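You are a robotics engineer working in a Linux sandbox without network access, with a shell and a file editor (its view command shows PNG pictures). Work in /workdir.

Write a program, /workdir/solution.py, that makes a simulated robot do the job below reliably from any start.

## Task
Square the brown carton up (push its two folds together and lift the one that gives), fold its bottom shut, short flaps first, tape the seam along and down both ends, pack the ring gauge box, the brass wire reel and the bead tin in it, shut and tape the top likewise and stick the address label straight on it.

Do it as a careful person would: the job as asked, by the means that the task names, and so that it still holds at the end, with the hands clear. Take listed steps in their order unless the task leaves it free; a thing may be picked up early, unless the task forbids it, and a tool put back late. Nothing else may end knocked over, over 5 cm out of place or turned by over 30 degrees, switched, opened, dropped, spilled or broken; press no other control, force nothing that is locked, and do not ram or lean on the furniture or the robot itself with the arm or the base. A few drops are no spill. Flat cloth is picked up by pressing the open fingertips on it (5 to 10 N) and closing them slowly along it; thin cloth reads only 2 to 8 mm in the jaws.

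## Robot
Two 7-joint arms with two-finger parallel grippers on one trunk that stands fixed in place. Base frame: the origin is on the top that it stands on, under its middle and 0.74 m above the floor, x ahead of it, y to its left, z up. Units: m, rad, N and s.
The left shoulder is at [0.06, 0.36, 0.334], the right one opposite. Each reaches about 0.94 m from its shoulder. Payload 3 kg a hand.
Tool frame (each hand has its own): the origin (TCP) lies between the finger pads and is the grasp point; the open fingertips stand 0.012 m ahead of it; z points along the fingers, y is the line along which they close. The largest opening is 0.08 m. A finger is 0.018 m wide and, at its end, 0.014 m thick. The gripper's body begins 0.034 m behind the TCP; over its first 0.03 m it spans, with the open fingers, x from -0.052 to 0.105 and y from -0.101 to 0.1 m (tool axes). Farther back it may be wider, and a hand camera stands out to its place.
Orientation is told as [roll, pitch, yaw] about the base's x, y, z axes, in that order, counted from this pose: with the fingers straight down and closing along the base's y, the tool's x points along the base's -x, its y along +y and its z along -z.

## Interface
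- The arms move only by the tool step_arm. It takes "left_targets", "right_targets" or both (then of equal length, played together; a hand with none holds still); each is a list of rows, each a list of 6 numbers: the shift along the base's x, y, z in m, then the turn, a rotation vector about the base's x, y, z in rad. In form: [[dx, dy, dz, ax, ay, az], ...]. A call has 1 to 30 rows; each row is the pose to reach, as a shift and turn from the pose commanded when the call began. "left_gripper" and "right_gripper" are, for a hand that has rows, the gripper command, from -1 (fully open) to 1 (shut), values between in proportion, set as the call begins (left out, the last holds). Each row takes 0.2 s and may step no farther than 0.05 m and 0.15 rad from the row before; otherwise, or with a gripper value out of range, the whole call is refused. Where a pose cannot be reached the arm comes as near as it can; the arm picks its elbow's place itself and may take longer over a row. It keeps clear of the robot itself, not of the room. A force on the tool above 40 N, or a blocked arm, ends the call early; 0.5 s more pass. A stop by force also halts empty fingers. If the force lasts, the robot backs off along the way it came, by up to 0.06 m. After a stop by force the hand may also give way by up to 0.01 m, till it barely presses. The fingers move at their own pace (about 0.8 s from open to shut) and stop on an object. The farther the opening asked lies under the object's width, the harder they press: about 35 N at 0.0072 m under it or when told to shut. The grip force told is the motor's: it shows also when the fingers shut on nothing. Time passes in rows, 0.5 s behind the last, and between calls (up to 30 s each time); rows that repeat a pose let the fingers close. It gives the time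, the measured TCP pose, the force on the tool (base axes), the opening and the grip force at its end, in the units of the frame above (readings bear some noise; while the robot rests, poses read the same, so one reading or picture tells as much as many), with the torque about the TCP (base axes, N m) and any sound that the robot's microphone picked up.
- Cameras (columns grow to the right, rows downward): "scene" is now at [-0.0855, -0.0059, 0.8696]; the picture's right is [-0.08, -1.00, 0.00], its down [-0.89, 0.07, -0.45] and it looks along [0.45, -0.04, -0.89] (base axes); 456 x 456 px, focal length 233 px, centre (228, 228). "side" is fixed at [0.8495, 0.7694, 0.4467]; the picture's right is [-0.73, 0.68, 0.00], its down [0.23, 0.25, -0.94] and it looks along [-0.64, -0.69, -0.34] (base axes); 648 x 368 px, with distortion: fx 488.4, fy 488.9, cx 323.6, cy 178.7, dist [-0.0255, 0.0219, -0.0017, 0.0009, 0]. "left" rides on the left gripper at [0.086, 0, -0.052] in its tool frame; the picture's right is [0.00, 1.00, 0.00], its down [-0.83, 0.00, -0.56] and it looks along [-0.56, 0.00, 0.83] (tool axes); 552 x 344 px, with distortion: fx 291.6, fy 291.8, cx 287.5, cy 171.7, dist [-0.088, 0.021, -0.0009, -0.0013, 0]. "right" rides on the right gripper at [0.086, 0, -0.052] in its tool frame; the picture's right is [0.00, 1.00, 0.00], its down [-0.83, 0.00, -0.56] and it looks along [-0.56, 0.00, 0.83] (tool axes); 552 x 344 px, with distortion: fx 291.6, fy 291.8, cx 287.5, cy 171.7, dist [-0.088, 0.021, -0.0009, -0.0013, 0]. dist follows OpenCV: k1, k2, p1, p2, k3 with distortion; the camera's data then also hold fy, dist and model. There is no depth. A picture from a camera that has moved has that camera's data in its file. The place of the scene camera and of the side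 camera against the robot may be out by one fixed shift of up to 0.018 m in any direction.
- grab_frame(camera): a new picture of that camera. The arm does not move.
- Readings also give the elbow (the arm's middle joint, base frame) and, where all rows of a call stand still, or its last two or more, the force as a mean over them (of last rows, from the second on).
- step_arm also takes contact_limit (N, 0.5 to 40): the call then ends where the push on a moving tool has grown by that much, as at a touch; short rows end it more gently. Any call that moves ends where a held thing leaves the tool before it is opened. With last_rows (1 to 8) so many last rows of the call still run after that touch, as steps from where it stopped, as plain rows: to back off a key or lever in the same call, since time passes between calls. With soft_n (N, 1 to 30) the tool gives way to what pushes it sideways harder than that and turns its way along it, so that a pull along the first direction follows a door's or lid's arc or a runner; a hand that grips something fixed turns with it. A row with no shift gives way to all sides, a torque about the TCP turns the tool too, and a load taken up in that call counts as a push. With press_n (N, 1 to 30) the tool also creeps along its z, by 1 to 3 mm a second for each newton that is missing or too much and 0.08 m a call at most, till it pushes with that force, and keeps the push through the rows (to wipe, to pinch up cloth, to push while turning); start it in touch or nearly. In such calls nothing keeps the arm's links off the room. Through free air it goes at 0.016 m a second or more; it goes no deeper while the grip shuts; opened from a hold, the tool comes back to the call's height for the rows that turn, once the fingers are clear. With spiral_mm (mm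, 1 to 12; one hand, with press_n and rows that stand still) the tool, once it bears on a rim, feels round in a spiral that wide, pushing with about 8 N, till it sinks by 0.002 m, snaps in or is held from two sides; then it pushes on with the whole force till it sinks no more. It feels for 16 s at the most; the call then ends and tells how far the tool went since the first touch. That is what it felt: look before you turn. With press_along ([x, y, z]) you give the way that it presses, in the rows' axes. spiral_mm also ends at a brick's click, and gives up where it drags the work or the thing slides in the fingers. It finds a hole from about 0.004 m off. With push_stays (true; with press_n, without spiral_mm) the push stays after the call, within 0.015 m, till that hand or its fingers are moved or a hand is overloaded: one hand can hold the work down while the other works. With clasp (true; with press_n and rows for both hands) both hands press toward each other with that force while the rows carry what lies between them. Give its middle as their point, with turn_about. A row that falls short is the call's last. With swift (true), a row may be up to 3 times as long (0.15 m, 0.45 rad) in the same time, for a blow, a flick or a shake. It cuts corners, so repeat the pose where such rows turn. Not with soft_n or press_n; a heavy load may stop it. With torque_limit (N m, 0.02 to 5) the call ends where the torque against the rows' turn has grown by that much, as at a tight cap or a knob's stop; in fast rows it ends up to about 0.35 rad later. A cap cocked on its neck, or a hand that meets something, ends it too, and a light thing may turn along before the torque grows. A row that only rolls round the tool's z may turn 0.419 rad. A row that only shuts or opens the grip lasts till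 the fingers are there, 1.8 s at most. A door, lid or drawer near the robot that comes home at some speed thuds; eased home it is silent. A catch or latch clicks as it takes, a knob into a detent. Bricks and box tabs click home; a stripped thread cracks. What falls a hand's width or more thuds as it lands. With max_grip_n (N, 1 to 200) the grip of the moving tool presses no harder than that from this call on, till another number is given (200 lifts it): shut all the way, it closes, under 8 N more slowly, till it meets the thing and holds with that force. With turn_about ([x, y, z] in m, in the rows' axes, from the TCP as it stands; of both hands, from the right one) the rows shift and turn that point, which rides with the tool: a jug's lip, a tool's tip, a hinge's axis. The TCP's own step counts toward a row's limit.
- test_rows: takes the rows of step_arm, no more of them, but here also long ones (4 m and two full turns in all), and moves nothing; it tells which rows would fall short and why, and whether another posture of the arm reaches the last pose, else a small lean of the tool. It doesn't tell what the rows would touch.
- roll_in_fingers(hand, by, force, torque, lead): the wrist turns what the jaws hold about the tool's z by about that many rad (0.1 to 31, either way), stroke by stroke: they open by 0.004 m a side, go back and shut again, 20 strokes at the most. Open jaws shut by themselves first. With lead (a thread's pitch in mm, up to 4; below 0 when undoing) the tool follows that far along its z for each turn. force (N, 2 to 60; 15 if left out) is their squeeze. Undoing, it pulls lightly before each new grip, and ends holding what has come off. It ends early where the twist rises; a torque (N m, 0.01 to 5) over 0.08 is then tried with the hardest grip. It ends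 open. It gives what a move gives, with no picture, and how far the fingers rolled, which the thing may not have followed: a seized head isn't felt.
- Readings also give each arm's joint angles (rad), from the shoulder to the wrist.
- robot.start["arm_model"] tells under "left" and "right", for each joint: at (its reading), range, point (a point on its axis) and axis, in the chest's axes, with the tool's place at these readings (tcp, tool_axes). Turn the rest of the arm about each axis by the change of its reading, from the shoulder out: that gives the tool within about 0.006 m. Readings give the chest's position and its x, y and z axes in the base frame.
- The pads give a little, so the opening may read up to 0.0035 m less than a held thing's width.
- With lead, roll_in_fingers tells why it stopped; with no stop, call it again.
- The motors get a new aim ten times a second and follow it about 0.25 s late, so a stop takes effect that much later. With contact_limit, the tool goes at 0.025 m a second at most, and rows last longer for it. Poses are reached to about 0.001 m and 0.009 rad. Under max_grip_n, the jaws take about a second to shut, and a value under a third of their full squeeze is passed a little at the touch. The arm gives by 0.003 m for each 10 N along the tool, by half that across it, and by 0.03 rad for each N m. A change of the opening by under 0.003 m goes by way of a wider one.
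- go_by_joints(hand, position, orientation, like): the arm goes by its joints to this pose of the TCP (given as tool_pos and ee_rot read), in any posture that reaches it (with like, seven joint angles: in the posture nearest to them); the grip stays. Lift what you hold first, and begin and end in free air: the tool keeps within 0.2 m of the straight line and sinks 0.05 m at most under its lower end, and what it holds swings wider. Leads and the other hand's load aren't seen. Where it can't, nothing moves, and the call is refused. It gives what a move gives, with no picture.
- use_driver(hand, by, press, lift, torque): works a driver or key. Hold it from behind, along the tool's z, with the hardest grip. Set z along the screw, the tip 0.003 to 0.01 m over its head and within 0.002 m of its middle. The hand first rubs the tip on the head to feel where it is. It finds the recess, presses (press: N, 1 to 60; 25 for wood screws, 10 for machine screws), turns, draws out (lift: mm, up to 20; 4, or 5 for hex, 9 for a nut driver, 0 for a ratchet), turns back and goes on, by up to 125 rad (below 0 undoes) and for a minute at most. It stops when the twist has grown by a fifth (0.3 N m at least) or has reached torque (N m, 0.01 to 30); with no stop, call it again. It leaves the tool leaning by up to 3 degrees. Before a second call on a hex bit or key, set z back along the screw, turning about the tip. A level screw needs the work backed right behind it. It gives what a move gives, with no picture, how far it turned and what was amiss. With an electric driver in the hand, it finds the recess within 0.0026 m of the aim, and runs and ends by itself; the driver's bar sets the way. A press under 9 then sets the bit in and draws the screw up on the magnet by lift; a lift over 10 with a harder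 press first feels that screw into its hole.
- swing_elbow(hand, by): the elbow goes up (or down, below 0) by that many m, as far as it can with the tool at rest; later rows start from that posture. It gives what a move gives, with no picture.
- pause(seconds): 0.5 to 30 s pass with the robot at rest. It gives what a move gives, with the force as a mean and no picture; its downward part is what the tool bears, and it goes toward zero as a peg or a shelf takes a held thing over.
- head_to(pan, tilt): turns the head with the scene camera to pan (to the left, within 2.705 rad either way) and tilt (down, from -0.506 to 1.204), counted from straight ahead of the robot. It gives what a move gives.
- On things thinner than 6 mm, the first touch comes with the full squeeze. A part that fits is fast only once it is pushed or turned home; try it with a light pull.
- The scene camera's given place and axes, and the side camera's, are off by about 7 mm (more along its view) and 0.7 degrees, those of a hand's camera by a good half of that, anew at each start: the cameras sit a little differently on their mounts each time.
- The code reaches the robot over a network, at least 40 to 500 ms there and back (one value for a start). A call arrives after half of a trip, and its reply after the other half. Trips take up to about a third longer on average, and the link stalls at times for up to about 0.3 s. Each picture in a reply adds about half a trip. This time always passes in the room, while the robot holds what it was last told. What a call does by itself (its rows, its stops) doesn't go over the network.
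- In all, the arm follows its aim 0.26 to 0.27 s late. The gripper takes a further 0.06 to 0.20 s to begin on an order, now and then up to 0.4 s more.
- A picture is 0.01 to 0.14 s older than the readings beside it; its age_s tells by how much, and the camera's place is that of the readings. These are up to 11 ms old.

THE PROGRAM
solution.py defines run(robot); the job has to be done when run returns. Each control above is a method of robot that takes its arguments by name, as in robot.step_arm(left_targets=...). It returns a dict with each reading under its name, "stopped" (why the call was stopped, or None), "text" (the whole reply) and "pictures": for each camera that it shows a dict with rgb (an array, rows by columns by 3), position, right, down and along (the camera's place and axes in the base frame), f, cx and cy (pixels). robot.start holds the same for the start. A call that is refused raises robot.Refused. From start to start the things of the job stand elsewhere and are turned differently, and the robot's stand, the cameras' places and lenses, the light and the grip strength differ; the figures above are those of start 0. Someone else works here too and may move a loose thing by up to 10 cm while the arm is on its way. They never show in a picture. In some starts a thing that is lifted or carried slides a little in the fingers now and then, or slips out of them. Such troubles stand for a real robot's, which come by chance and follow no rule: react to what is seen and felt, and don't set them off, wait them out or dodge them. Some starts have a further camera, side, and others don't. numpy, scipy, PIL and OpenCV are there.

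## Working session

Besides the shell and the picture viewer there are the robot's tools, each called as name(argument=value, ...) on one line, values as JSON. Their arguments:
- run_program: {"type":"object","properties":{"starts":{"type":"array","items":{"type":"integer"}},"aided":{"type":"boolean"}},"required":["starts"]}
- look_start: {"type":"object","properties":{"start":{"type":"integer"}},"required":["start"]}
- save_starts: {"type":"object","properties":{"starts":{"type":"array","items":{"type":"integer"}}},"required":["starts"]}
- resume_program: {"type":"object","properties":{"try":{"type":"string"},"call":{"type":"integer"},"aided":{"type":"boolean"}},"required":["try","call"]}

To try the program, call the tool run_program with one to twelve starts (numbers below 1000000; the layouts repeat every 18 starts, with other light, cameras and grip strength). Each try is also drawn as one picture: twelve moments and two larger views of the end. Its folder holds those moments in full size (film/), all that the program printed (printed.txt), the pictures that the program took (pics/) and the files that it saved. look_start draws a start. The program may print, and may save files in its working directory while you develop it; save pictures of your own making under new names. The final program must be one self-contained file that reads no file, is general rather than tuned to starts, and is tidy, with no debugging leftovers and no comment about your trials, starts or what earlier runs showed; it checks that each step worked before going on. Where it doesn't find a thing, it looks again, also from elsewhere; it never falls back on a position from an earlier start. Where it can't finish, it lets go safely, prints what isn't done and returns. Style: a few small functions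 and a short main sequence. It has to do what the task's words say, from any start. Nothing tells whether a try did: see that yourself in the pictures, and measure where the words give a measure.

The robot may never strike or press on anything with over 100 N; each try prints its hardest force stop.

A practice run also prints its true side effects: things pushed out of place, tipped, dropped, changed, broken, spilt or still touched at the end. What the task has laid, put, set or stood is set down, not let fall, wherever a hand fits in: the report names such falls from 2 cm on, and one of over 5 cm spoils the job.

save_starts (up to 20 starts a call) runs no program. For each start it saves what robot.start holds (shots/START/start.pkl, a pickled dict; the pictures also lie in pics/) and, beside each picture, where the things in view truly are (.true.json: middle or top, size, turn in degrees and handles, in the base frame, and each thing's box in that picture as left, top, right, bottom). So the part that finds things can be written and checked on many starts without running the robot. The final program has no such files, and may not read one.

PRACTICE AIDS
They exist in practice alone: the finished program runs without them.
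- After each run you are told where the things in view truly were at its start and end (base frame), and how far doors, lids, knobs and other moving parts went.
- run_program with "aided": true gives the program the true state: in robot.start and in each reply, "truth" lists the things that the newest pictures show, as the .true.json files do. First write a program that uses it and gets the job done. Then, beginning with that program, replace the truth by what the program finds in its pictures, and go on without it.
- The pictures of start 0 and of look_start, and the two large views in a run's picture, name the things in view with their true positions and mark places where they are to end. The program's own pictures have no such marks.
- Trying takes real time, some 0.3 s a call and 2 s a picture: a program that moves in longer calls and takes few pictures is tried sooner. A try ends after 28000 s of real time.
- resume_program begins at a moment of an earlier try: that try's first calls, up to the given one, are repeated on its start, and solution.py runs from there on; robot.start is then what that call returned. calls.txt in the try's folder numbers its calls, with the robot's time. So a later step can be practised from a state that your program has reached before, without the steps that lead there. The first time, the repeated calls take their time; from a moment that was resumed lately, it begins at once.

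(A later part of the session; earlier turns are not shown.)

```bash
cd /workdir; cat src/10_core.py src/20_sight.py
```

```text
"""Squares a flat carton up, shuts and tapes its bottom, packs it, shuts and tapes its top and labels it.

Poses are 4 x 4 matrices in the base frame; lengths are in m and angles in degrees.
"""
from collections import namedtuple
from contextlib import suppress
from itertools import product

import cv2
import numpy as np
from scipy.spatial.transform import Rotation

LONG, WIDE, WALL, FLAP, CARD, TAPE = 0.21, 0.15, 0.101, 0.075, 0.004, 0.048
FLAP_TIP = WALL / 2 + FLAP
UPSIDE_DOWN, UPRIGHT = FLAP + WALL + 0.001, CARD + WALL
SPLAY = -76
X, Y, Z = np.eye(3)
DOWN = np.diag([-1.0, 1.0, -1.0, 1.0])
SIDE = {'left': 1, 'right': -1}
SHOULDER = {'left': np.array([0.06, 0.36, 0.334]), 'right': np.array([0.06, -0.36, 0.334])}
ITEMS = {'ring gauge box': (0.085, 0.045, 0.03), 'brass wire reel': (0.05, 0.05, 0.026), 'bead tin': (0.047, 0.047, 0.028)}
OPEN = 0.08

# The stages of the carton. Lying on a long wall: how far its walls are opened.
# Standing: the height of its upper creases, and how far its front, back and short flaps are folded in.
Lying = namedtuple('Lying', 'shear taped', defaults=[False])
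Standing = namedtuple('Standing', 'rim front back short taped', defaults=[False])
FLAT, SQUARE = Lying(2), Lying(88)


class Trouble(Exception):
    """A step did not work."""


def require(condition, message):
    if not condition:
        raise Trouble(message)


# ---------------------------------------------------------------- geometry

def sin(angle):
    return np.sin(np.radians(angle))


def cos(angle):
    return np.cos(np.radians(angle))


def at(x=0.0, y=0.0, z=0.0):
    pose = np.eye(4)
    pose[:3, 3] = x, y, z
    return pose


def spin(vector):
    """The turn by a rotation vector given in degrees."""
    pose = np.eye(4)
    pose[:3, :3] = Rotation.from_rotvec(np.radians(vector)).as_matrix()
    return pose


def rx(angle):
    return spin(angle * X)


def ry(angle):
    return spin(angle * Y)


def rz(angle):
    return spin(angle * Z)


def inv(pose):
    return np.linalg.inv(pose)


def place(pose):
    return pose[:3, 3]


def heading(pose):
    return np.degrees(np.arctan2(pose[1, 0], pose[0, 0]))


def apart(a, b):
    """Distance and angle between two poses."""
    turn = Rotation.from_matrix(a[:3, :3].T @ b[:3, :3]).magnitude()
    return np.linalg.norm(place(a) - place(b)), np.degrees(turn)


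def tool(x=0.0, y=0.0, z=0.0, roll=0, pitch=0, yaw=0):
    """Fingers down, twisted by yaw, then leaned with the wrist toward +x (pitch) and toward -y (roll)."""
    return at(x, y, z) @ rx(roll) @ ry(pitch) @ rz(yaw) @ DOWN


def raised(pose, height):
    return at(z=height) @ pose


def backed(pose, distance):
    return pose @ at(z=-distance)


def bearing(hand, pose):
    x, y, _ = place(pose) - SHOULDER[hand]
    return np.degrees(np.arctan2(y, x))


def eased(hand, pose, distance, height):
    """The pose, raised and shifted toward the middle of that arm's reach, or out from between the two arms."""
    x, y, _ = place(pose)
    if x < 0.2 and -0.27 < y * SIDE[hand] < 0 < height:
        return at(min(0.26 - x, 2 * height), 0, height) @ pose
    angle = bearing(hand, pose)
    distance *= np.interp(np.linalg.norm((place(pose) - SHOULDER[hand])[:2]), [0.4, 0.5], [1, -1])
    return at(distance * cos(angle), distance * sin(angle), height) @ pose


def touching(point, normal, turn, opening=0.0):
    """The tool pose, turned as given, whose fingertips touch a plane at that point."""
    side = np.clip(-6 * turn[:3, :3].T @ normal, -1, 1)
    return at(*point) @ turn @ at(-0.009 * side[0], -(0.014 + opening / 2) * side[1], -0.012)


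def unwound(hand, pose):
    """Place, lean and twist of a tool pose; the twist is counted within the range of that hand's wrist."""
    axis = np.cross(-Z, pose[:3, 2])
    lean = axis / max(np.linalg.norm(axis), 1e-9) * np.degrees(np.arccos(np.clip(-pose[2, 2], -1, 1)))
    middle = bearing(hand, backed(pose, 0.2)) - 70 * SIDE[hand]
    twist = (heading(spin(-lean) @ pose @ DOWN) - middle + 180) % 360 - 180 + middle
    return np.r_[place(pose), lean, twist]


def wound(vector):
    return at(*vector[:3]) @ spin(vector[3:6]) @ rz(vector[6]) @ DOWN


def around(hand, start, end):
    """The waypoints after the start that lead to the end, round that arm's base where the way is long."""
    if start is None or end is None or abs(bearing(hand, end) - bearing(hand, start)) < 70:
        return [end]
    half = at(*SHOULDER[hand]) @ rz((bearing(hand, end) - bearing(hand, start)) / 2) @ at(*-SHOULDER[hand])
    middle = wound((unwound(hand, half @ start) + unwound(hand, inv(half) @ end)) / 2)
    return around(hand, start, middle) + around(hand, middle, end)


def clearance(pose, opening, obstacles):
    """How near the hand and its wrist come to boxes, each given by frame, size and rounding."""
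    fingers = [(x, side * (opening / 2 + y), z, 0) for x in (-0.009, 0.009) for side in (1, -1)
               for y, z in ((0, 0.012), (0.014, 0.012), (0.025, -0.01))]
    body = [(x, y, z, 0) for x in (-0.025, 0.025) for y in np.linspace(-0.1, 0.1, 5) for z in (-0.034, -0.067, -0.1)]
    others = [(-0.053, 0, -0.046, 0), (0.096, 0, -0.045, 0), (0.11, 0, -0.066, 0), (0, 0, -0.17, 0.055), (0, 0, -0.24, 0.06)]
    balls = np.array(fingers + body + others)
    points = np.c_[balls[:, :3], np.ones(len(balls))]
    gaps = []
    for frame, size, rounding in obstacles:
        outside = np.abs(points @ (inv(frame) @ pose).T)[:, :3] - np.divide(size, 2)
        gaps.append(np.linalg.norm(np.maximum(outside, 0), axis=1) + np.minimum(outside.max(axis=1), 0) - balls[:, 3] - rounding)
    return np.min(gaps)


def ease(hand, pose):
    """How well a pose suits the arm: its wrist should keep away from its shoulder and the head's post, and not twist far."""
    flange = place(backed(pose, 0.207))
    away = flange - SHOULDER[hand]
    level = away * [1, 1, 0] - pose[:3, 2] * (away[:2] @ pose[:2, 2])
    wrist = flange - 0.088 * level / np.linalg.norm(level)
    room = 0.3 * min(np.linalg.norm(wrist - SHOULDER[hand]), 0.27) + min(np.hypot(wrist[0] + 0.025, wrist[1]), 0.105)
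    twist = abs(unwound(hand, pose)[6] - bearing(hand, at(*flange)) + 20 * SIDE[hand])
    return room - twist / 5e4 - max(twist - 120, 0) / 1e3


# ---------------------------------------------------------------- the robot

FIXED_PARTS = [(at(), (0, 0, 0.03), 0.05), (at(-0.03, 0, 0.095), (0.19, 0.04, 0.018), 0.006), (at(-0.025, 0, 0.25), (0.05, 0, 0.5), 0.022)]
FIXED_PARTS += [(at(x, 0.36 * side, z), size, radius) for side in SIDE.values() for x, z, size, radius in
                ((0.02, 0.03, (0.08, 0, 0.06), 0.068), (0.06, 0.2, (0, 0, 0.3), 0.102), (0.06, 0.334, (0, 0.11, 0), 0.093))]
PARKED = {hand: tool(0.45, 0.517 * side, 0.33, yaw=22 * side) for hand, side in SIDE.items()}

# Joint angles from which each job keeps clear of the joints' limits and of the other arm,
# with the carton's front turned away from the robot and turned toward it.
POSTURES = {
    'park': ([-0.44, -0.38, 0.06, 2.48, 0.02, 1.05, -0.02], [-0.44, -0.38, 0.06, 2.48, 0.02, 1.05, -0.02]),
    'left fold': ([-0.1, -0.2, 0.0, 2.8, 0.1, 1.0, -0.4], [-0.1, 0.1, -0.1, 2.5, 0.1, 0.4, -0.3]),
    'right fold': ([0.8, -0.1, 0.3, 2.7, 0.0, 0.6, -0.3], [0.6, 0.3, 0.1, 2.1, -0.1, 0.7, -0.7]),
    'upper flap': ([0.5, 1.0, 0.1, 1.2, 0.9, 2.1, -0.85], [0.4, 0.1, 0.7, 2.4, -1.4, 0.8, 0.5]),
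    'front flap': ([-0.4, 1.2, 1.1, 1.4, -0.4, 2.2, -2.3], [1.5, -1.1, -1.0, 2.8, -1.3, 0.9, 1.0]),
    'splaying': ([0.7, -0.4, -0.1, 2.8, 0.0, 0.9, -2.8], [2.0, -0.9, -1.4, 2.4, -1.1, 1.1, 0.9]),
    'picking': ([0.3, -0.2, 0.1, 2.4, 0.3, 1.7, 0.3], [0.6, 0.4, 0.4, 1.8, 0.6, 1.6, 0.8]),
    'short flaps': ([1.0, 0.1, 0.2, 2.3, -0.2, 0.8, 1.6], [-0.2, 1.0, 1.2, 1.6, -0.9, 1.3, -1.6]),
    'back flap': ([0.7, -0.35, 0.7, 2.6, 0.6, 0.8, -0.4], [-0.5, 0.7, 1.3, 2.2, -0.8, 0.8, 0.0]),
    'gun out': ([-1.2, 0.55, 1.1, 2.0, -0.5, 1.4, -0.3], [-1.3, 0.6, 1.2, 2.0, -0.5, 1.2, 0.8]),
    'taping': ([-1.6, 0.9, 1.8, 2.0, -0.7, 1.9, -2.5], [-1.7, 0.8, 1.6, 2.3, -2.4, 0.0, 1.7]),
    'beside the gun': ([0.1, -0.5, 1.3, 2.5, 0.6, 0.9, 0.9], [-0.5, 0.9, 1.3, 2.1, -1.0, 1.1, -1.5]),
    'gun back': ([0, 0.3, -0.3, 1.9, 0, 1.4, -0.8], [-1.2, -0.3, 0.9, 2.2, 0.5, 1.3, 0.6]),
    'left end': ([-0.5, 1.3, 0.7, 1.6, 0.2, 2.3, -0.7], [-1.4, -0.8, 1.5, 2.7, 2.2, 1.3, -3.4]),
    'right end': ([0.5, 1.3, 0.0, 1.2, 1.1, 2.5, -0.8], [-0.8, 0.5, 1.6, 2.7, -2.2, 1.0, 1.1]),
}


class Rig:
    """The robot, moved by absolute poses; left and right name the hands that work at these ends of the carton."""

    def __init__(self, robot):
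        self.robot = robot
        self.state = robot.start
        self.correction = dict.fromkeys(SIDE, np.eye(4))
        self.left, self.right = SIDE
        self.stages = [FLAT]
        self.things = {}
        self.homes = {}
        self.last_place = None
        self.held = {}
        self.taken = {}
        self.packed = set()

    def either(self, away, facing):
        """The one value or the other, as the carton's front is turned away from the robot or faces it."""
        return away if self.left == 'left' else facing

    def call(self, control, **arguments):
        self.state = getattr(self.robot, control)(**arguments)

    def pose(self, hand):
        turn = Rotation.from_euler('xyz', self.state[hand + '_ee_rot']).as_rotvec()
        return at(*self.state[hand + '_tool_pos']) @ spin(np.degrees(turn)) @ DOWN

    def force(self, hand):
        return np.array(self.state[hand + '_contact_force'])

    def opening(self, hand):
        return self.state[hand + '_opening']

    def aim(self, hand):
        """The commanded pose: the measured one without what the arm gives under its load."""
        pose, force = self.pose(hand), self.force(hand)
        give = 0.00015 * (force + pose[:3, 2] * (force @ pose[:3, 2]))
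        return at(*(place(pose) - give)) @ spin(-1.7 * np.array(self.state[hand + '_torque'])) @ at(*-place(pose)) @ pose

    def rows(self, paths, step, swing):
        """One call's rows toward the waypoints; those that it reaches are taken off the paths."""
        start = {hand: self.aim(hand) for hand in paths}
        last = {hand: unwound(hand, start[hand]) for hand in paths}
        rows = {hand: [] for hand in paths}
        count = 0
        while all(paths.values()):
            way = {hand: 0 * last[hand] if path[0] is None else unwound(hand, path[0]) - last[hand]
                   for hand, path in paths.items()}
            parts = 1 + int(max(max(np.linalg.norm(w[:3]) / step, (np.linalg.norm(w[3:6]) + abs(w[6])) / swing)
                                for w in way.values()))
            for _ in range(parts):
                ahead = {hand: wound(last[hand] + way[hand] / parts) for hand in paths}
                if count == 30 or any(apart(ahead[hand], start[hand])[1] > 160 for hand in paths):
                    return rows, last
                count += 1
                for hand in paths:
                    last[hand] = last[hand] + way[hand] / parts
                    turn = Rotation.from_matrix(ahead[hand][:3, :3] @ start[hand][:3, :3].T).as_rotvec()
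                    rows[hand].append(np.r_[place(ahead[hand]) - place(start[hand]), turn].tolist())
            for path in paths.values():
                path.pop(0)
        return rows, last

    def follow(self, paths, grip=None, step=0.04, swing=7.5, **options):
        """Moves the hands through their waypoints (None holds still for a row); False if a touch ended it."""
        longest = max(map(len, paths.values()))
        paths = {hand: [*path] + [None] * (longest - len(path)) for hand, path in paths.items()}
        if grip is not None:
            openings = grip if isinstance(grip, dict) else dict.fromkeys(paths, grip)
            options.update({hand + '_gripper': 1 - 2 * opening / OPEN for hand, opening in openings.items()})
        while all(paths.values()):
            rows, ends = self.rows(paths, step, swing)
            self.call('step_arm', **{hand + '_targets': rows[hand] for hand in rows}, **options)
            if self.state['stopped']:
                for hand in paths:
                    if 'left the tool' in self.state['stopped'] and f'{hand} hand' in self.state['stopped']:
                        self.held.pop(hand, None)
                require('as was asked' in self.state['stopped'], 'a move was ' + self.state['stopped'])
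                return False
            for hand in paths:
                distance, angle = apart(self.pose(hand), wound(ends[hand]))
                require('press_n' in options or (distance < 0.012 and angle < 5), f'the {hand} hand fell short')
        return True

    def move(self, left, right, **options):
        return self.follow({self.left: left, self.right: right}, **options)

    def go(self, hand, *path, **options):
        path = [pose for start, end in zip([self.pose(hand), *path], path) for pose in around(hand, start, end)]
        return self.follow({hand: path}, **options)

    def grip(self, hand, opening, **options):
        self.go(hand, *[None] * 5, grip=opening, **options)
        return self.opening(hand)

    def press(self, hand, force):
        """Presses down, and keeps pressing until that hand is moved."""
        height = self.pose(hand)[2, 3]
        self.go(hand, *[None] * 8, press_n=force, press_along=[0, 0, -1], push_stays=True)
        require(self.pose(hand)[2, 3] > height - 0.025, f'the {hand} hand finds nothing to press on')

    def posture(self, hand, pose, purpose):
        """Goes to a pose nearby in the arm's posture for that purpose, in stages if need be."""
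        joints = self.either(*POSTURES[purpose])
        angles = Rotation.from_matrix((pose @ DOWN)[:3, :3]).as_euler('xyz')
        start = np.array(self.state[hand + '_joint angles'])
        for part in (1, 0.3, 0.5, 0.75, 1):
            try:
                self.call('go_by_joints', hand=hand, position=place(pose).tolist(), orientation=angles.tolist(),
                          like=(start + part * (joints - start)).tolist())
            except self.robot.Refused:
                continue
            if part == 1:
                return
        self.go(hand, pose)

    def park(self, *hands):
        with suppress(Trouble):
            self.follow({hand: around(hand, self.pose(hand), PARKED[hand]) for hand in hands}, grip=OPEN)
        for hand in hands:
            if np.abs(np.subtract(self.state[hand + '_joint angles'], POSTURES['park'][0])).max() > 0.25:
                self.posture(hand, PARKED[hand], 'park')

    def view(self, hand):
        return View(self.robot.grab_frame(camera=hand)['pictures'][hand], self.correction[hand])


# ---------------------------------------------------------------- sight
# A thing is found by laying a model of its edges and colours over the pictures of the hand cameras.

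CAMERA = at(0.086, 0, -0.052) @ ry(-34.2) @ rz(90)

# Ranges of log(red / green), log(green / blue) and log(green), counted from the table's colour.
COLOURS = {
    'wood': ((-0.06, 0.05), (-0.06, 0.2), (-0.45, 0.3)),
    'card': ((0.015, 0.22), (-0.18, 0.2), (-1.8, -0.15)),
    'tape': ((0.12, 0.6), (0.06, 1.2), (-1.5, 0.1)),
    'red': ((0.5, 3), (-0.7, -0.1), (-3, 0)),
    'teal': ((-3, -0.3), (-0.65, -0.3), (-1.5, 0.5)),
    'yellow': ((-0.1, 0.15), (0.15, 2), (-0.6, 0.5)),
    'cream': ((-0.16, 0), (-0.32, 0.05), (-0.6, 0.4)),
    'white': ((-0.25, -0.05), (-0.6, -0.3), (-0.1, 1)),
    'grey': ((-0.28, -0.08), (-0.6, -0.3), (-0.75, -0.1)),
    'dark': ((-0.4, -0.03), (-0.8, -0.25), (-4, -0.55)),
}


def viewpoint(target, distance, roll=0, pitch=0, yaw=0):
    """The tool pose whose camera looks at the target from that far, leaned and twisted as in tool()."""
    return tool(*target, roll, pitch, yaw) @ at(z=-distance) @ rz(90) @ inv(CAMERA)


class View:
    """An undistorted picture, with its camera's pose, its colours and its edges."""

    def __init__(self, picture, correction):
        self.pose = np.eye(4)
        self.pose[:3] = np.column_stack([picture[key] for key in ('right', 'down', 'along', 'position')])
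        self.pose = self.pose @ correction
        self.lens = np.array([[picture['f'], 0, picture['cx']], [0, picture.get('fy', picture['f']), picture['cy']], [0, 0, 1]])
        rgb = cv2.undistort(picture['rgb'], self.lens, np.array(picture.get('dist', [0.0] * 5)))
        rgb = cv2.GaussianBlur(rgb.astype(np.float32), (0, 0), 0.8)
        tone = np.log(rgb + 6) @ np.float32([[1, 0, 0], [-1, 1, 1], [0, -1, 0]])
        warm = tone[(cv2.inRange(tone, (0, 0.33, 0), (0.3, 0.85, 9)) > 0) & (rgb[..., 0] < 245)]
        require(len(warm) > 500, 'the table is not in the picture')
        wooden = warm @ [-1, 1, 0.5]
        table = np.median(warm[wooden > np.percentile(wooden, 60)], axis=0)
        self.tone = tone - table
        mixed = rgb @ np.float32([[2, 0, 0], [-2, 2, 1], [0, -2, 0]]) / np.exp(table[2])
        slope = cv2.Sobel(mixed, -1, 1, 0) + 1j * cv2.Sobel(mixed, -1, 0, 1)
        size = np.sqrt((np.abs(slope) ** 2).sum(axis=2)) + 1e-6
        twice = (slope ** 2).sum(axis=2) / size / (1.4 * cv2.GaussianBlur(size, (0, 0), 2.5) + 0.2)
        self.maps = {('edges', 0): np.dstack([twice.real, twice.imag]).astype(np.float32)}

    def map(self, name, blur):
        if (name, 0) not in self.maps:
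            low, high = np.float32(COLOURS[name]).T
            inside = np.minimum(self.tone - low, high - self.tone) / np.float32([0.04, 0.08, 0.2])
            self.maps[name, 0] = np.clip(0.5 + inside, 0, 1).prod(axis=2)
        if (name, blur) not in self.maps:
            self.maps[name, blur] = cv2.GaussianBlur(self.maps[name, 0], (0, 0), blur)
        return self.maps[name, blur]

    def pixels(self, poses, points):
        seen = np.float32(self.lens @ inv(self.pose)[:3] @ poses) @ np.float32(np.c_[points, np.ones(len(points))].T)
        depth = np.maximum(seen[:, 2], 0.01)
        return seen[:, 0] / depth, seen[:, 1] / depth

    def tones(self, pose, points):
        return cv2.remap(self.tone, *self.pixels(pose[None], np.array(points)), cv2.INTER_LINEAR)[0]

    def match(self, poses, part, blur):
        """For each pose, how much of a model's part the picture shows, from 0 to 1."""
        name, _, points = part
        u, v = self.pixels(poses, points[:, :3])
        found = cv2.remap(self.map(name, blur), u, v, cv2.INTER_LINEAR)
        if name == 'edges':
            du, dv = np.subtract(self.pixels(poses, points[:, :3] + 0.003 * points[:, 3:]), (u, v))
            found = (found[..., 0] * (dv * dv - du * du) - found[..., 1] * 2 * du * dv) / (du * du + dv * dv + 1e-9)
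        return found.mean(axis=1)


def rectangle(length, width, frame=np.eye(4)):
    return [place(frame @ at(x * length / 2, y * width / 2)) for x, y in ((1, 1), (-1, 1), (-1, -1), (1, -1), (1, 1))]


def circle(radius, frame=np.eye(4)):
    return [place(frame @ rz(angle) @ at(radius)) for angle in range(0, 361, 15)]


def edges(*lines, spacing=0.012, weight=1.5):
    """The part of a model that is made of edges along these polylines."""
    points = []
    for start, end in (pair for line in lines for pair in zip(np.array(line), np.array(line)[1:])):
        length = np.linalg.norm(end - start)
        count = max(1, round(length / spacing))
        points += [np.r_[start + (end - start) * (k + 0.5) / count, (end - start) / length] for k in range(count)]
    return 'edges', weight, np.array(points)


def patch(colour, *outlines, sizes=(0.3, 0.6, 0.85), weight=1.0):
    """The part of a model that has this colour: its outlines, shrunk or grown to these sizes."""
    rings = [np.mean(line[1:], axis=0) * (1 - size) + size * np.array(line) for line in outlines for size in sizes]
    around = sum(np.linalg.norm(np.diff(ring, axis=0), axis=1).sum() for ring in rings)
    return colour, weight, edges(*rings, spacing=around / 80)[2]


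def fit(views, model, guess, reach, tries=20000):
    """The pose within reach (x, y, z, turn, shear) of the guess that suits the views best, and how well (up to 1)."""
    def poses(steps):
        x, y, z, turn, shear = steps.T
        none = 0 * x
        moves = [[cos(turn + shear), -sin(turn), none, x], [sin(turn + shear), cos(turn), none, y],
                 [none, none, none + 1, z], [none, none, none, none + 1]]
        return guess @ middle @ np.moveaxis(moves, 2, 0) @ inv(middle)

    points = np.vstack([part[2][:, :3] for part in model])
    middle, radius = at(*points.mean(axis=0)), np.hypot(*points.std(axis=0)[:2])
    pixel = np.linalg.norm(place(guess @ middle) - place(views[0].pose)) / views[0].lens[0, 0]
    stride = pixel * np.array([1, 1, 1, 57 / radius, 57 / radius])
    random, reach = np.random.default_rng(0), np.array(reach)
    steps = random.uniform(-1, 1, (tries, 5)) * reach
    for blur, kept in zip(np.geomspace(min(9, radius / pixel / 4), 0.7, 11), (200, 150, 100, 70, 50, 30, 20, 10, 5, 3, 1)):
        trial = poses(steps)
        scores = sum(part[1] * view.match(trial, part, round(blur, 1)) for part in model for view in views)
        best = steps[np.argsort(-scores)[:kept]]
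        noise = random.normal(size=(800, 5)) * random.uniform(0.1, 1, (800, 1)) * stride * blur ** 1.3
        steps = np.clip(np.r_[best, best[random.integers(kept, size=800)] + noise], -reach, reach)
    return poses(best)[0], scores.max() / len(views) / sum(max(part[1], 0) for part in model)
```

```bash
cd /workdir; cat src/25_things.py src/27_room.py src/30_square.py
```

```text
BOARD = at(0.099, 0, 0.003) @ ry(60)


def finger_model():
    """The dark pads of the open fingers, in the camera's frame."""
    pad = [(0, 0.0375, 0.0066), (0.009, 0.0387, 0.0093), (0.009, 0.0492, 0.0095), (0.009, 0.0493, -0.0055),
           (-0.009, 0.0486, -0.0054), (-0.009, 0.0404, -0.0052)]
    pads = [[place(inv(CAMERA) @ at(x, side * y, z)) for x, y, z in pad + pad[:1]] for side in (1, -1)]
    return [edges(*[line[:-1] for line in pads], spacing=0.002), patch('dark', *pads, weight=0.3), patch('white', *pads, weight=-0.3)]


def edge_model():
    def line(x):
        return [(x, -0.4, 0), (x, 0.4, 0)]
    return [edges(line(0)), ('wood', 0.5, edges(line(-0.008), line(-0.03))[2]),
            ('wood', -1, edges(line(0.008), line(0.03))[2])]


def lying_model(shear, taped):
    back = WALL / 2 + CARD if taped else FLAP_TIP
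    folds = [(y + up * WIDE * cos(shear), 1.5 * CARD + up * WIDE * sin(shear))
             for y, up in ((-LONG / 2, 0), (-LONG / 2, 1), (LONG / 2, 1), (LONG / 2, 0))][:3 + (shear > 50)]
    front, rear, *creases = [[(x, *fold) for fold in folds] for x in (FLAP_TIP, -back, WALL / 2, -WALL / 2)]
    outline = front + rear[::-1] + front[:1]
    walls = [[front[k], front[k + 1], rear[k + 1], rear[k], front[k]] for k in range(len(folds) - 1)]
    inner = edges(*[line[1:3] for line in creases], *zip(front[1:-1], rear[1:-1]), weight=0.7)
    return [edges(outline), inner, patch('card', *walls, sizes=(0.3, 0.6, 0.8, 0.93))]


def standing_model(rim, front, back, short, taped):
    x, y = WIDE / 2 + CARD / 2, LONG / 2 + CARD / 2
    corners = edges(*[[(a * x, b * y, 0), (a * x, b * y, rim)] for a in (1, -1) for b in (1, -1)], weight=0.5)
    faces = [rectangle(FLAP, LONG - CARD, rz(turn) @ at(x, 0, rim) @ ry(-90 - angle) @ at(FLAP / 2))
             for turn, angle in ((0, front), (180, back))]
    if front == back == 90:
        top, strip = at(z=rim + 0.001), TAPE * taped
        seam = [[place(top @ at(a * strip / 2, b * LONG / 2)) for b in (1, -1)] for a in (1, -1)]
        beside = [rectangle(0.045, LONG, top @ at(side * 0.051)) for side in (1, -1)]
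        return [edges(rectangle(WIDE + 0.002, LONG, top)), edges(*seam, weight=1), corners, patch('card', *beside, weight=0.7)]
    if short < 80:
        faces += [rectangle(FLAP, WIDE - CARD, rz(turn) @ at(y, 0, rim - CARD) @ ry(-90 - short) @ at(FLAP / 2)) for turn in (90, -90)]
    return [edges(*[face[3:] for face in faces]), corners, patch('card', *faces[1:], sizes=(0.5, 0.9), weight=0.7)]


def gun_model():
    roll, handle = at(0.105, -0.0534, 0.027), rectangle(0.129, 0.021, at(0.229, -0.026, 0.014))
    return [edges(circle(0.054, roll), circle(0.037, roll), handle, spacing=0.008), patch('red', circle(0.037, roll), weight=0.5),
            patch('red', handle), patch('tape', circle(0.045, roll), sizes=(1,), weight=0.5)]


def tray_model():
    outline = rectangle(0.18, 0.18)
    return [edges(outline), patch('grey', outline, sizes=(0.75, 0.85)), patch('wood', outline, sizes=(1.2,), weight=0.3)]


def item_model(name):
    length, width, height = ITEMS[name]
    top = at(z=height / 2)
    if name == 'ring gauge box':
        outline = rectangle(length, width, top)
        return [edges(outline, spacing=0.005), patch('yellow', outline, weight=0.5), patch('grey', outline, weight=-0.7),
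                patch('card', outline, weight=-0.5), patch('wood', outline, sizes=(1.25,), weight=-0.3)]
    outline = circle(width / 2, top)
    if name == 'bead tin':
        return [edges(outline), patch('teal', outline)]
    return [edges(outline, circle(0.0155, top)), patch('cream', outline, sizes=(0.45,), weight=0.5),
            patch('dark', outline, sizes=(0.85,), weight=0.5)]


def leaflet_model():
    """The lower half of its sloping board, with the drawings there."""
    half, rim = [np.array(rectangle(0.16 + grown, 0.42 + grown, BOARD @ at(-0.08)))[[1, 0, 3, 2]] for grown in (0, -0.024)]
    drawings = [rectangle(0.05, 0.07, BOARD @ at(-x, y)) for x, y in ((0.05, -0.1), (0.06, 0.1), (0.135, -0.15), (0.135, -0.05))]
    return [edges(half), ('white', 1, edges(rim)[2]), patch('white', *drawings, weight=-1.2), patch('wood', *drawings, weight=-0.5)]


def label_model(in_feeder):
    outline = rectangle(0.114, 0.076, at(z=0.002))
    feeder = rectangle(0.108, 0.118, at(-0.03))[:4]
    label = [edges(outline, spacing=0.006), patch('white', outline, sizes=(0.5, 0.93))]
    return label + [edges(feeder, weight=1), patch('dark', feeder, sizes=(0.85,), weight=0.5)] * in_feeder


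# Each thing's model, and the height of its frame above the table.
MODELS = {
    'flat carton': (lying_model(*FLAT), 0),
    'shut carton': (standing_model(UPRIGHT, 90, 90, 90, True), 0),
    'leaflet': (leaflet_model(), 0),
    'tape gun': (gun_model(), 0.029),
    'address label': (label_model(True), 0.075),
    'tray': (tray_model(), 0.012),
    **{name: (item_model(name), 0.004 + ITEMS[name][2] / 2) for name in ITEMS},
}
FOUND = 0.4


def middle_of(name):
    return at(*np.vstack([part[2][:, :2] for part in MODELS[name][0]]).mean(axis=0))


def over(target, distance, hand):
    """A viewpoint above the target, leaned where the target lies near the robot."""
    pitch = np.interp(target[0], [0, 0.2, 0.36, 0.55], [35, 10, 10, -20])
    return viewpoint(target, distance, pitch=pitch, roll=-10 * SIDE[hand] * (abs(target[1]) > 0.45))


def best_place(view, name):
    """Where in the whole view a thing is most likely, and how well it fits there."""
    model, height = MODELS[name]
    target = place(view.pose @ at(z=(height - view.pose[2, 3]) / view.pose[2, 2]))
    return fit([view], model, at(*target) @ inv(middle_of(name)), (0.25, 0.38, 0, 180, 0))


def search(rig, hand, name):
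    """Looks for a thing from one place after another, keeping away from the other hand."""
    other = place(rig.pose('left' if hand == 'right' else 'right'))
    for x, y in ((0.45, 0.3), (0.25, 0.15), (0.1, 0.1), (0.15, 0.55), (0.5, 0.6), (0.3, -0.1)):
        lookout = over((x, y * SIDE[hand], 0), 0.45, hand)
        if np.linalg.norm((place(lookout) - other)[:2]) < 0.3:
            continue
        rig.go(hand, lookout)
        pose, score = best_place(rig.view(hand), name)
        if score > FOUND + 0.05:
            rig.things[name] = pose
            return pose
    raise Trouble(f'the {name} is not to be seen')


def glance(rig, view, name, reach=0.13):
    """Brings the known place of a thing up to date; False if the view does not show it near there."""
    model, middle = MODELS[name][0], middle_of(name)
    pose, score = fit([view], model, rig.things[name], (reach, reach, 0, 700 * reach, 0))
    turned, better = fit([view], model, pose @ middle @ rz(180) @ inv(middle), (0.04, 0.04, 0, 10, 0), 3000)
    if score > FOUND:
        rig.things[name] = turned if better > score else pose
    return score > FOUND


def find_items(rig, view):
    """Finds the things that are still to be packed, on the tray or near it."""
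    for name in set(ITEMS) - rig.packed:
        rig.things[name] = at(*place(rig.things['tray'])[:2], MODELS[name][1])
        if not glance(rig, view, name, 0.18):
            del rig.things[name]


def look_at(rig, hand, name, distance):
    """Looks at a thing from above; searches for it if it is not where it was."""
    for _ in range(2):
        if name in rig.things:
            rig.go(hand, over(place(rig.things[name] @ middle_of(name)), distance, hand), grip=OPEN)
            if glance(rig, rig.view(hand), name):
                return rig.things[name]
        search(rig, hand, name)
    return rig.things[name]


def stays(rig, hand, name):
    """Whether a thing is still where it was seen, now that the hand is near; brings its place up to date."""
    before = rig.things[name]
    after, score = fit([rig.view(hand)], MODELS[name][0], before, (0.05, 0.05, 0, 25, 0), 6000)
    if score > 0.2 and np.linalg.norm(place((after - before) @ middle_of(name))) < 0.012:
        rig.things[name] = after
    return rig.things[name] is after


def close_in(rig, hand, name, distance, way, opening):
    """Looks at a thing and goes the way toward it, again if it has been moved meanwhile; gives its place."""
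    for _ in range(4):
        path = way(look_at(rig, hand, name, distance))
        rig.go(hand, *path, grip=opening)
        if stays(rig, hand, name):
            return rig.things[name]
        rig.go(hand, path[0])
    raise Trouble(f'the {name} is not where it seemed to be')


def recognise(rig, views, stages, reach=0.12):
    """Which of these stages the carton is in, if any; brings its frame up to date."""
    fits = {stage: fit(views, (lying_model if isinstance(stage, Lying) else standing_model)(*stage), rig.box,
                       (reach, reach, 0, 300 * reach, 8), 6000) for stage in stages}
    stage = max(fits, key=lambda stage: fits[stage][1])
    box, score = fits[stage]
    if score > FOUND:
        rig.box = at(*place(box)) @ rz(heading(box @ rz(90)) - 90)
        return stage


def look_at_carton(rig, roll=32):
    """Looks at the carton from both its ends; gives which of the stages that it may have reached it is in."""
    for distance, pitch in ((0.36, 20), (0.4, 8), (0.42, 30)):
        middle = place(rig.box) + 0.125 * Z
        pitch = rig.either(pitch, -pitch)
        rig.follow({hand: [viewpoint(middle, distance, roll=2 - roll * side, pitch=pitch + 5 * side)] for hand, side in SIDE.items()}, grip=OPEN)
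        rig.views = {hand: rig.view(hand) for hand in SIDE}
        stage = recognise(rig, list(rig.views.values()), rig.stages)
        if stage:
            rig.stages = [stage]
            return stage
    raise Trouble('the carton is not as it should be')


def survey(rig):
    """Sets the hand cameras right by the fingers in their pictures, and finds the things and the table's edge."""
    rig.follow({hand: [viewpoint((0.22, 0.27 * side, 0), 0.5, pitch=15)] for hand, side in SIDE.items()}, grip=OPEN)
    for hand in SIDE:
        view = rig.view(hand)
        fingers, _ = fit([view], finger_model(), view.pose, (0.01, 0.012, 0.018, 1.2, 0), 3000)
        rig.correction[hand] = rig.correction[hand] @ inv(fingers) @ view.pose
    views = [rig.view(hand) for hand in SIDE]
    for name in ('flat carton', 'tape gun', 'address label', 'tray'):
        pose, score = max((best_place(view, name) for view in views), key=lambda found: found[1])
        if score > FOUND:
            rig.things[name] = pose
    rig.views = views


# ---------------------------------------------------------------- making room

def fingertips(points, turns, pitches=(0,)):
    return [at(x, y, z + 0.011) @ rz(turn) @ tool(pitch=pitch) for (x, y, z), turn, pitch in product(points, turns, pitches)]


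# The poses, in a thing's frame, by which a hand may slide it, best first, and the opening of the fingers.
HANDLES = {
    'flat carton': (fingertips(product((0, 0.04, -0.04), (0.03, -0.04), [0.012]), [90]), OPEN),
    'shut carton': (fingertips([(0, 0, UPRIGHT)], range(0, 360, 90)), OPEN),
    'tape gun': (fingertips([(0.105, -0.0534, 0.031)], range(0, 360, 15), [30]), 0.035),
    'tray': (fingertips(product(*[(0, 0.005, -0.005, 0.015, -0.015, 0.035, -0.035)] * 2, [-0.007]), range(0, 360, 90), (8, -8)), 0.055),
    'leaflet': ([BOARD @ at(-0.18, -0.195, -0.001) @ rx(90) @ DOWN], 0.04),
}


def feeder(rig):
    """The label and its feeder as obstacles."""
    label = rig.things.get('address label')
    return [] if label is None else [(label @ at(x, 0, -0.04), (length, width, 0.085), 0) for x, length, width in ((0, 0.114, 0.076), (-0.026, 0.115, 0.118))]


def best_handle(rig, hand, name, goal):
    handles, opening = HANDLES[name]
    items = [(rig.things[item], ITEMS[item], 0) for item in ITEMS if item in rig.things]
    fixed = FIXED_PARTS + feeder(rig)

    def merit(handle):
        start, end = rig.things[name] @ handle, goal @ handle
        room = min(*[clearance(backed(pose, way), opening, fixed) for pose in (start, end) for way in (0, 0.025, 0.05)], 0.025)
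        return room + 2 * min(ease(hand, start), ease(hand, end)) + 3 * sum(min(clearance(start, opening, [item]), 0.007) for item in items)
    return max(handles, key=merit)


def slide(rig, hand, name, goal):
    """Slides a thing over the table, pressing on it or, if it is the leaflet, pinching it."""
    rig.park(*SIDE)
    for _ in range(5):
        looker = 'left' if rig.things.get(name, goal)[1, 3] > 0 else 'right'
        thing = look_at(rig, looker, name, 0.4)
        rig.homes.setdefault(name, (hand, thing))
        if name == 'tray':
            find_items(rig, rig.view(looker))
        rig.park(looker)
        if name in ('tray', 'shut carton'):
            goal = goal @ rz(90 * round((heading(thing) - heading(goal)) / 90))
        distance, angle = apart(thing, goal)
        if distance < 0.012 and angle < 4:
            return thing
        handle = best_handle(rig, hand, name, goal)
        start, end = thing @ handle, goal @ handle
        rig.go(hand, eased(hand, backed(start, 0.05), 0, 0.13), backed(start, 0.06), backed(start, 0.025), grip=HANDLES[name][1])
        rig.go(hand, start, step=0.005)
        if name == 'leaflet':
            require(rig.grip(hand, 0) > 0.0003, 'the leaflet is not in the fingers')
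            rig.go(hand, end, step=0.015, swing=3)
            rig.grip(hand, 0.03)
        else:
            # A thing under the fingertips turns only while it slides, so a short way takes a detour.
            halfway = eased(hand, wound((unwound(hand, start) + unwound(hand, end)) / 2), np.clip(0.0025 * angle - distance / 2, 0, 0.04) * (name != 'tray'), 0)
            rig.go(hand, *[None] * 6, halfway, end, step=0.012, swing=3, press_n=16, press_along=[0, 0, -1])
        rig.go(hand, backed(end, 0.05), eased(hand, backed(end, 0.05), 0, 0.13))
        rig.park(hand)
        rig.things[name] = goal
    raise Trouble(f'the {name} does not slide to its place')


def settle(rig, edge):
    """Chooses where the carton is to stand and to lie, and gives where things that are in the way there are to go."""
    if edge is None:
        rig.left, rig.right = 'right', 'left'
        rig.spot, rig.bed = at(0.52, -0.09) @ rz(200), at(0.51, -0.14) @ rz(185)
        rig.last_place = at(0.28, -0.22) @ rz(200)
        label = rig.things['address label'] if 'address label' in rig.things else look_at(rig, 'left', 'address label', 0.4)
        return {'leaflet': at(0.6, -0.76) @ rz(180), 'tape gun': at(0.34, -0.56, 0.029) @ rz(230),
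                'tray': label @ at(0.142, -0.073, -0.063) @ rz(-3)}
    rig.spot = at(min(0.288, edge[0, 3] - 0.089), 0.135) @ rz(-12)
    rig.bed = at(min(0.278, edge[0, 3] - 0.054), 0.135) @ rz(-12)
    return {}


def make_room(rig):
    """The hand on the gun's side will tape; if it is the right one, the carton's front has to face the robot."""
    gun = rig.things['tape gun'] if 'tape gun' in rig.things else look_at(rig, 'left', 'tape gun', 0.4)
    edge, score = fit(rig.views, edge_model(), at(0.38), (0.2, 0, 0, 50, 0), 3000)
    require(gun[1, 3] < 0 or score > 0.3, "the table's edge is not to be seen")
    for name, goal in settle(rig, edge if gun[1, 3] > 0 else None).items():
        slide(rig, 'right', name, goal)


def put_back(rig):
    """Slides what was moved to make room back to its place, and first the carton out of its way."""
    if rig.last_place is not None:
        rig.things.setdefault('shut carton', rig.box)
        slide(rig, rig.right, 'shut carton', rig.last_place)
    for name, (hand, home) in list(rig.homes.items()):
        if 'carton' not in name:
            slide(rig, hand, name, home)


# ---------------------------------------------------------------- squaring up
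# The carton's frame lies on the table under the middle of its walls, with y along its long walls.
# While it lies, x points to the flaps by which it will be stood up.

NOTCH = 0.05


def against_left_fold(rig, shear):
    across = LONG / 2 + WIDE * cos(shear) + CARD * sin(shear) + 0.014
    return rig.box @ tool(0, across, max(0.018, WIDE * sin(shear) + 0.011 - shear / 8000), pitch=rig.either(27, 7), yaw=rig.either(0, 180))


def astride_left_fold(rig, shear):
    """One finger pushes the fold, the other keeps the wall above from tipping up."""
    lean = np.interp(shear, [90, 135], [18, 2])
    depth = NOTCH * sin(lean)
    across = LONG / 2 + WIDE * cos(shear) + CARD * sin(shear) - depth * min(sin(lean), cos(shear) / sin(shear))
    height = 2 * CARD + WIDE * sin(shear) - depth - np.interp(shear, [70, 88, 115, 135], [0, 0.006, 0.004, 0])
    return rig.box @ tool(0, across, height, roll=-lean, pitch=rig.either(25, 7)) @ at(0.009, -NOTCH / 2, -0.012) @ rz(rig.either(0, 180))


def against_right_fold(rig, shear):
    """Shut fingers as a stop; as the wall comes up, the hand draws back and its body takes over."""
    across = min(-CARD * sin(shear), 0.056 * cos(shear) / sin(shear) - 0.046) - LONG / 2
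    return rig.box @ tool(0, across - 0.009, 0.0143, yaw=90)


def come_down(rig, left, right, opening):
    """Sets the hands down just outside these poses at the two folds."""
    left, right = shifted(rig.box, left, y=0.012), shifted(rig.box, right, y=-0.012)
    rig.move([raised(left, 0.12)], [raised(right, 0.15)], grip={rig.left: opening, rig.right: 0})
    rig.posture(rig.left, raised(left, 0.12), 'left fold')
    rig.posture(rig.right, raised(right, 0.15), 'right fold')
    rig.move([raised(left, 0.015)], [raised(right, 0.015)])
    rig.move([raised(left, 0.006)], [raised(right, 0.006)], step=0.004, contact_limit=8)
    rig.move([left], [right], step=0.001, contact_limit=6)
    require(apart(rig.pose(rig.right), right)[0] < 0.006, 'the fingers do not come down beside the folds')


def follow_folds(rig, at_left_fold, shears):
    rig.move([at_left_fold(rig, shear) for shear in shears], [against_right_fold(rig, shear) for shear in shears])


def give_way(rig):
    """Pushes the folds of the flat carton together and lifts the left one, which then gives."""
    left, right = against_left_fold(rig, FLAT.shear), against_right_fold(rig, FLAT.shear)
    come_down(rig, left, right, 0)
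    rig.move([None] * 12, [None], clasp=True, press_n=20)
    rig.box = rig.box @ at(y=place(inv(rig.box) @ (rig.pose(rig.left) + rig.pose(rig.right) - left - right))[1] / 2)
    for shears, force in ((range(2, 15, 2), 20), (range(14, 27, 2), 10)):
        path = [against_left_fold(rig, shear) for shear in shears]
        offset = at(*(place(rig.aim(rig.left)) - place(path[0]))[:2])
        rig.move([offset @ pose for pose in path], [None], clasp=True, press_n=force)
    follow_folds(rig, against_left_fold, [*range(29, 72, 3), *[72] * 12, *range(67, 21, -5)])
    rig.move(*[[shifted(rig.box, rig.pose(hand), 0, 0.01 * side, 0.1)] for hand, side in ((rig.left, 1), (rig.right, -1))])


def push_open(rig, first):
    """Opens the walls well past square, so that they spring back to square."""
    come_down(rig, astride_left_fold(rig, first), against_right_fold(rig, first), NOTCH)
    follow_folds(rig, astride_left_fold, range(first, 96, 3))
    rig.go(rig.right, rig.box @ tool(0.03, -0.185, 0.07, yaw=90), rig.box @ tool(0.16, -0.25, 0.22, yaw=60))
    rig.go(rig.left, *[astride_left_fold(rig, shear) for shear in range(98, 138, 3)], None)
    rig.call('pause', seconds=15)
    rig.go(rig.left, *[raised(astride_left_fold(rig, shear), np.interp(shear, [100, 131], [0.008, 0.002])) for shear in range(131, 86, -3)])
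    rig.go(rig.left, raised(rig.pose(rig.left), 0.06))
    rig.park(*SIDE)


def square_up(rig):
    shear = FLAT.shear if rig.stages == [FLAT] else look_at_carton(rig).shear
    rig.stages = [Lying(shear) for shear in (FLAT.shear, 15, 30, 45, 60, 70, 80, SQUARE.shear)]
    if shear < 30:
        rig.box = slide(rig, rig.right, 'flat carton', rig.bed)
        give_way(rig)
    if shear < SQUARE.shear:
        push_open(rig, max(shear, 28) - 7)
    require(look_at_carton(rig) == SQUARE, 'the walls do not stand square')


def stand_up(rig):
    """Takes the lying carton by its upper long flap and stands it on its other end."""
    stage = look_at_carton(rig)
    if isinstance(stage, Standing):
        return
    rim = UPRIGHT if stage.taped else UPSIDE_DOWN
    grip, ready = [at(x, -0.05, z) @ rz(-10) @ tool(pitch=pitch, yaw=90)
                   for x, z, pitch in ((FLAP_TIP - 0.006, WIDE + 1.5 * CARD, 90), (FLAP_TIP + 0.04, WIDE + 0.07, rig.either(90, 45)))]
    start, end = rig.box @ grip, rig.spot @ at(WIDE / 2 + CARD, 0, rim - WALL / 2) @ ry(-90) @ grip
    rig.park(*SIDE)
    rig.go(rig.right, rig.box @ ready, grip=0.03)
    rig.posture(rig.right, rig.box @ ready, 'upper flap')
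    rig.go(rig.right, backed(start, 0.04), start, step=0.015)
    require(rig.grip(rig.right, 0) > 0.0003, 'the upper flap is not in the fingers')
    rig.stages.append(Standing(rim, 0, 0, 0))
    path = [wound(unwound(rig.right, start) * (1 - part) + unwound(rig.right, end) * part) for part in np.linspace(0, 1, 10)]
    for pose, turned in zip(path, range(0, 91, 10)):
        pose[2, 3] = 0.025 + end[2, 3] * sin(turned) + start[2, 3] * cos(turned)
    rig.go(rig.right, *path, raised(end, 0.008), step=0.025, swing=5)
    rig.go(rig.right, raised(end, -0.004), step=0.002, contact_limit=3)
    rig.grip(rig.right, 0.03)
    rig.go(rig.right, backed(rig.pose(rig.right), 0.06))
    rig.park(*SIDE)
    rig.box = rig.spot
    require(isinstance(look_at_carton(rig), Standing), 'the carton does not stand')
```

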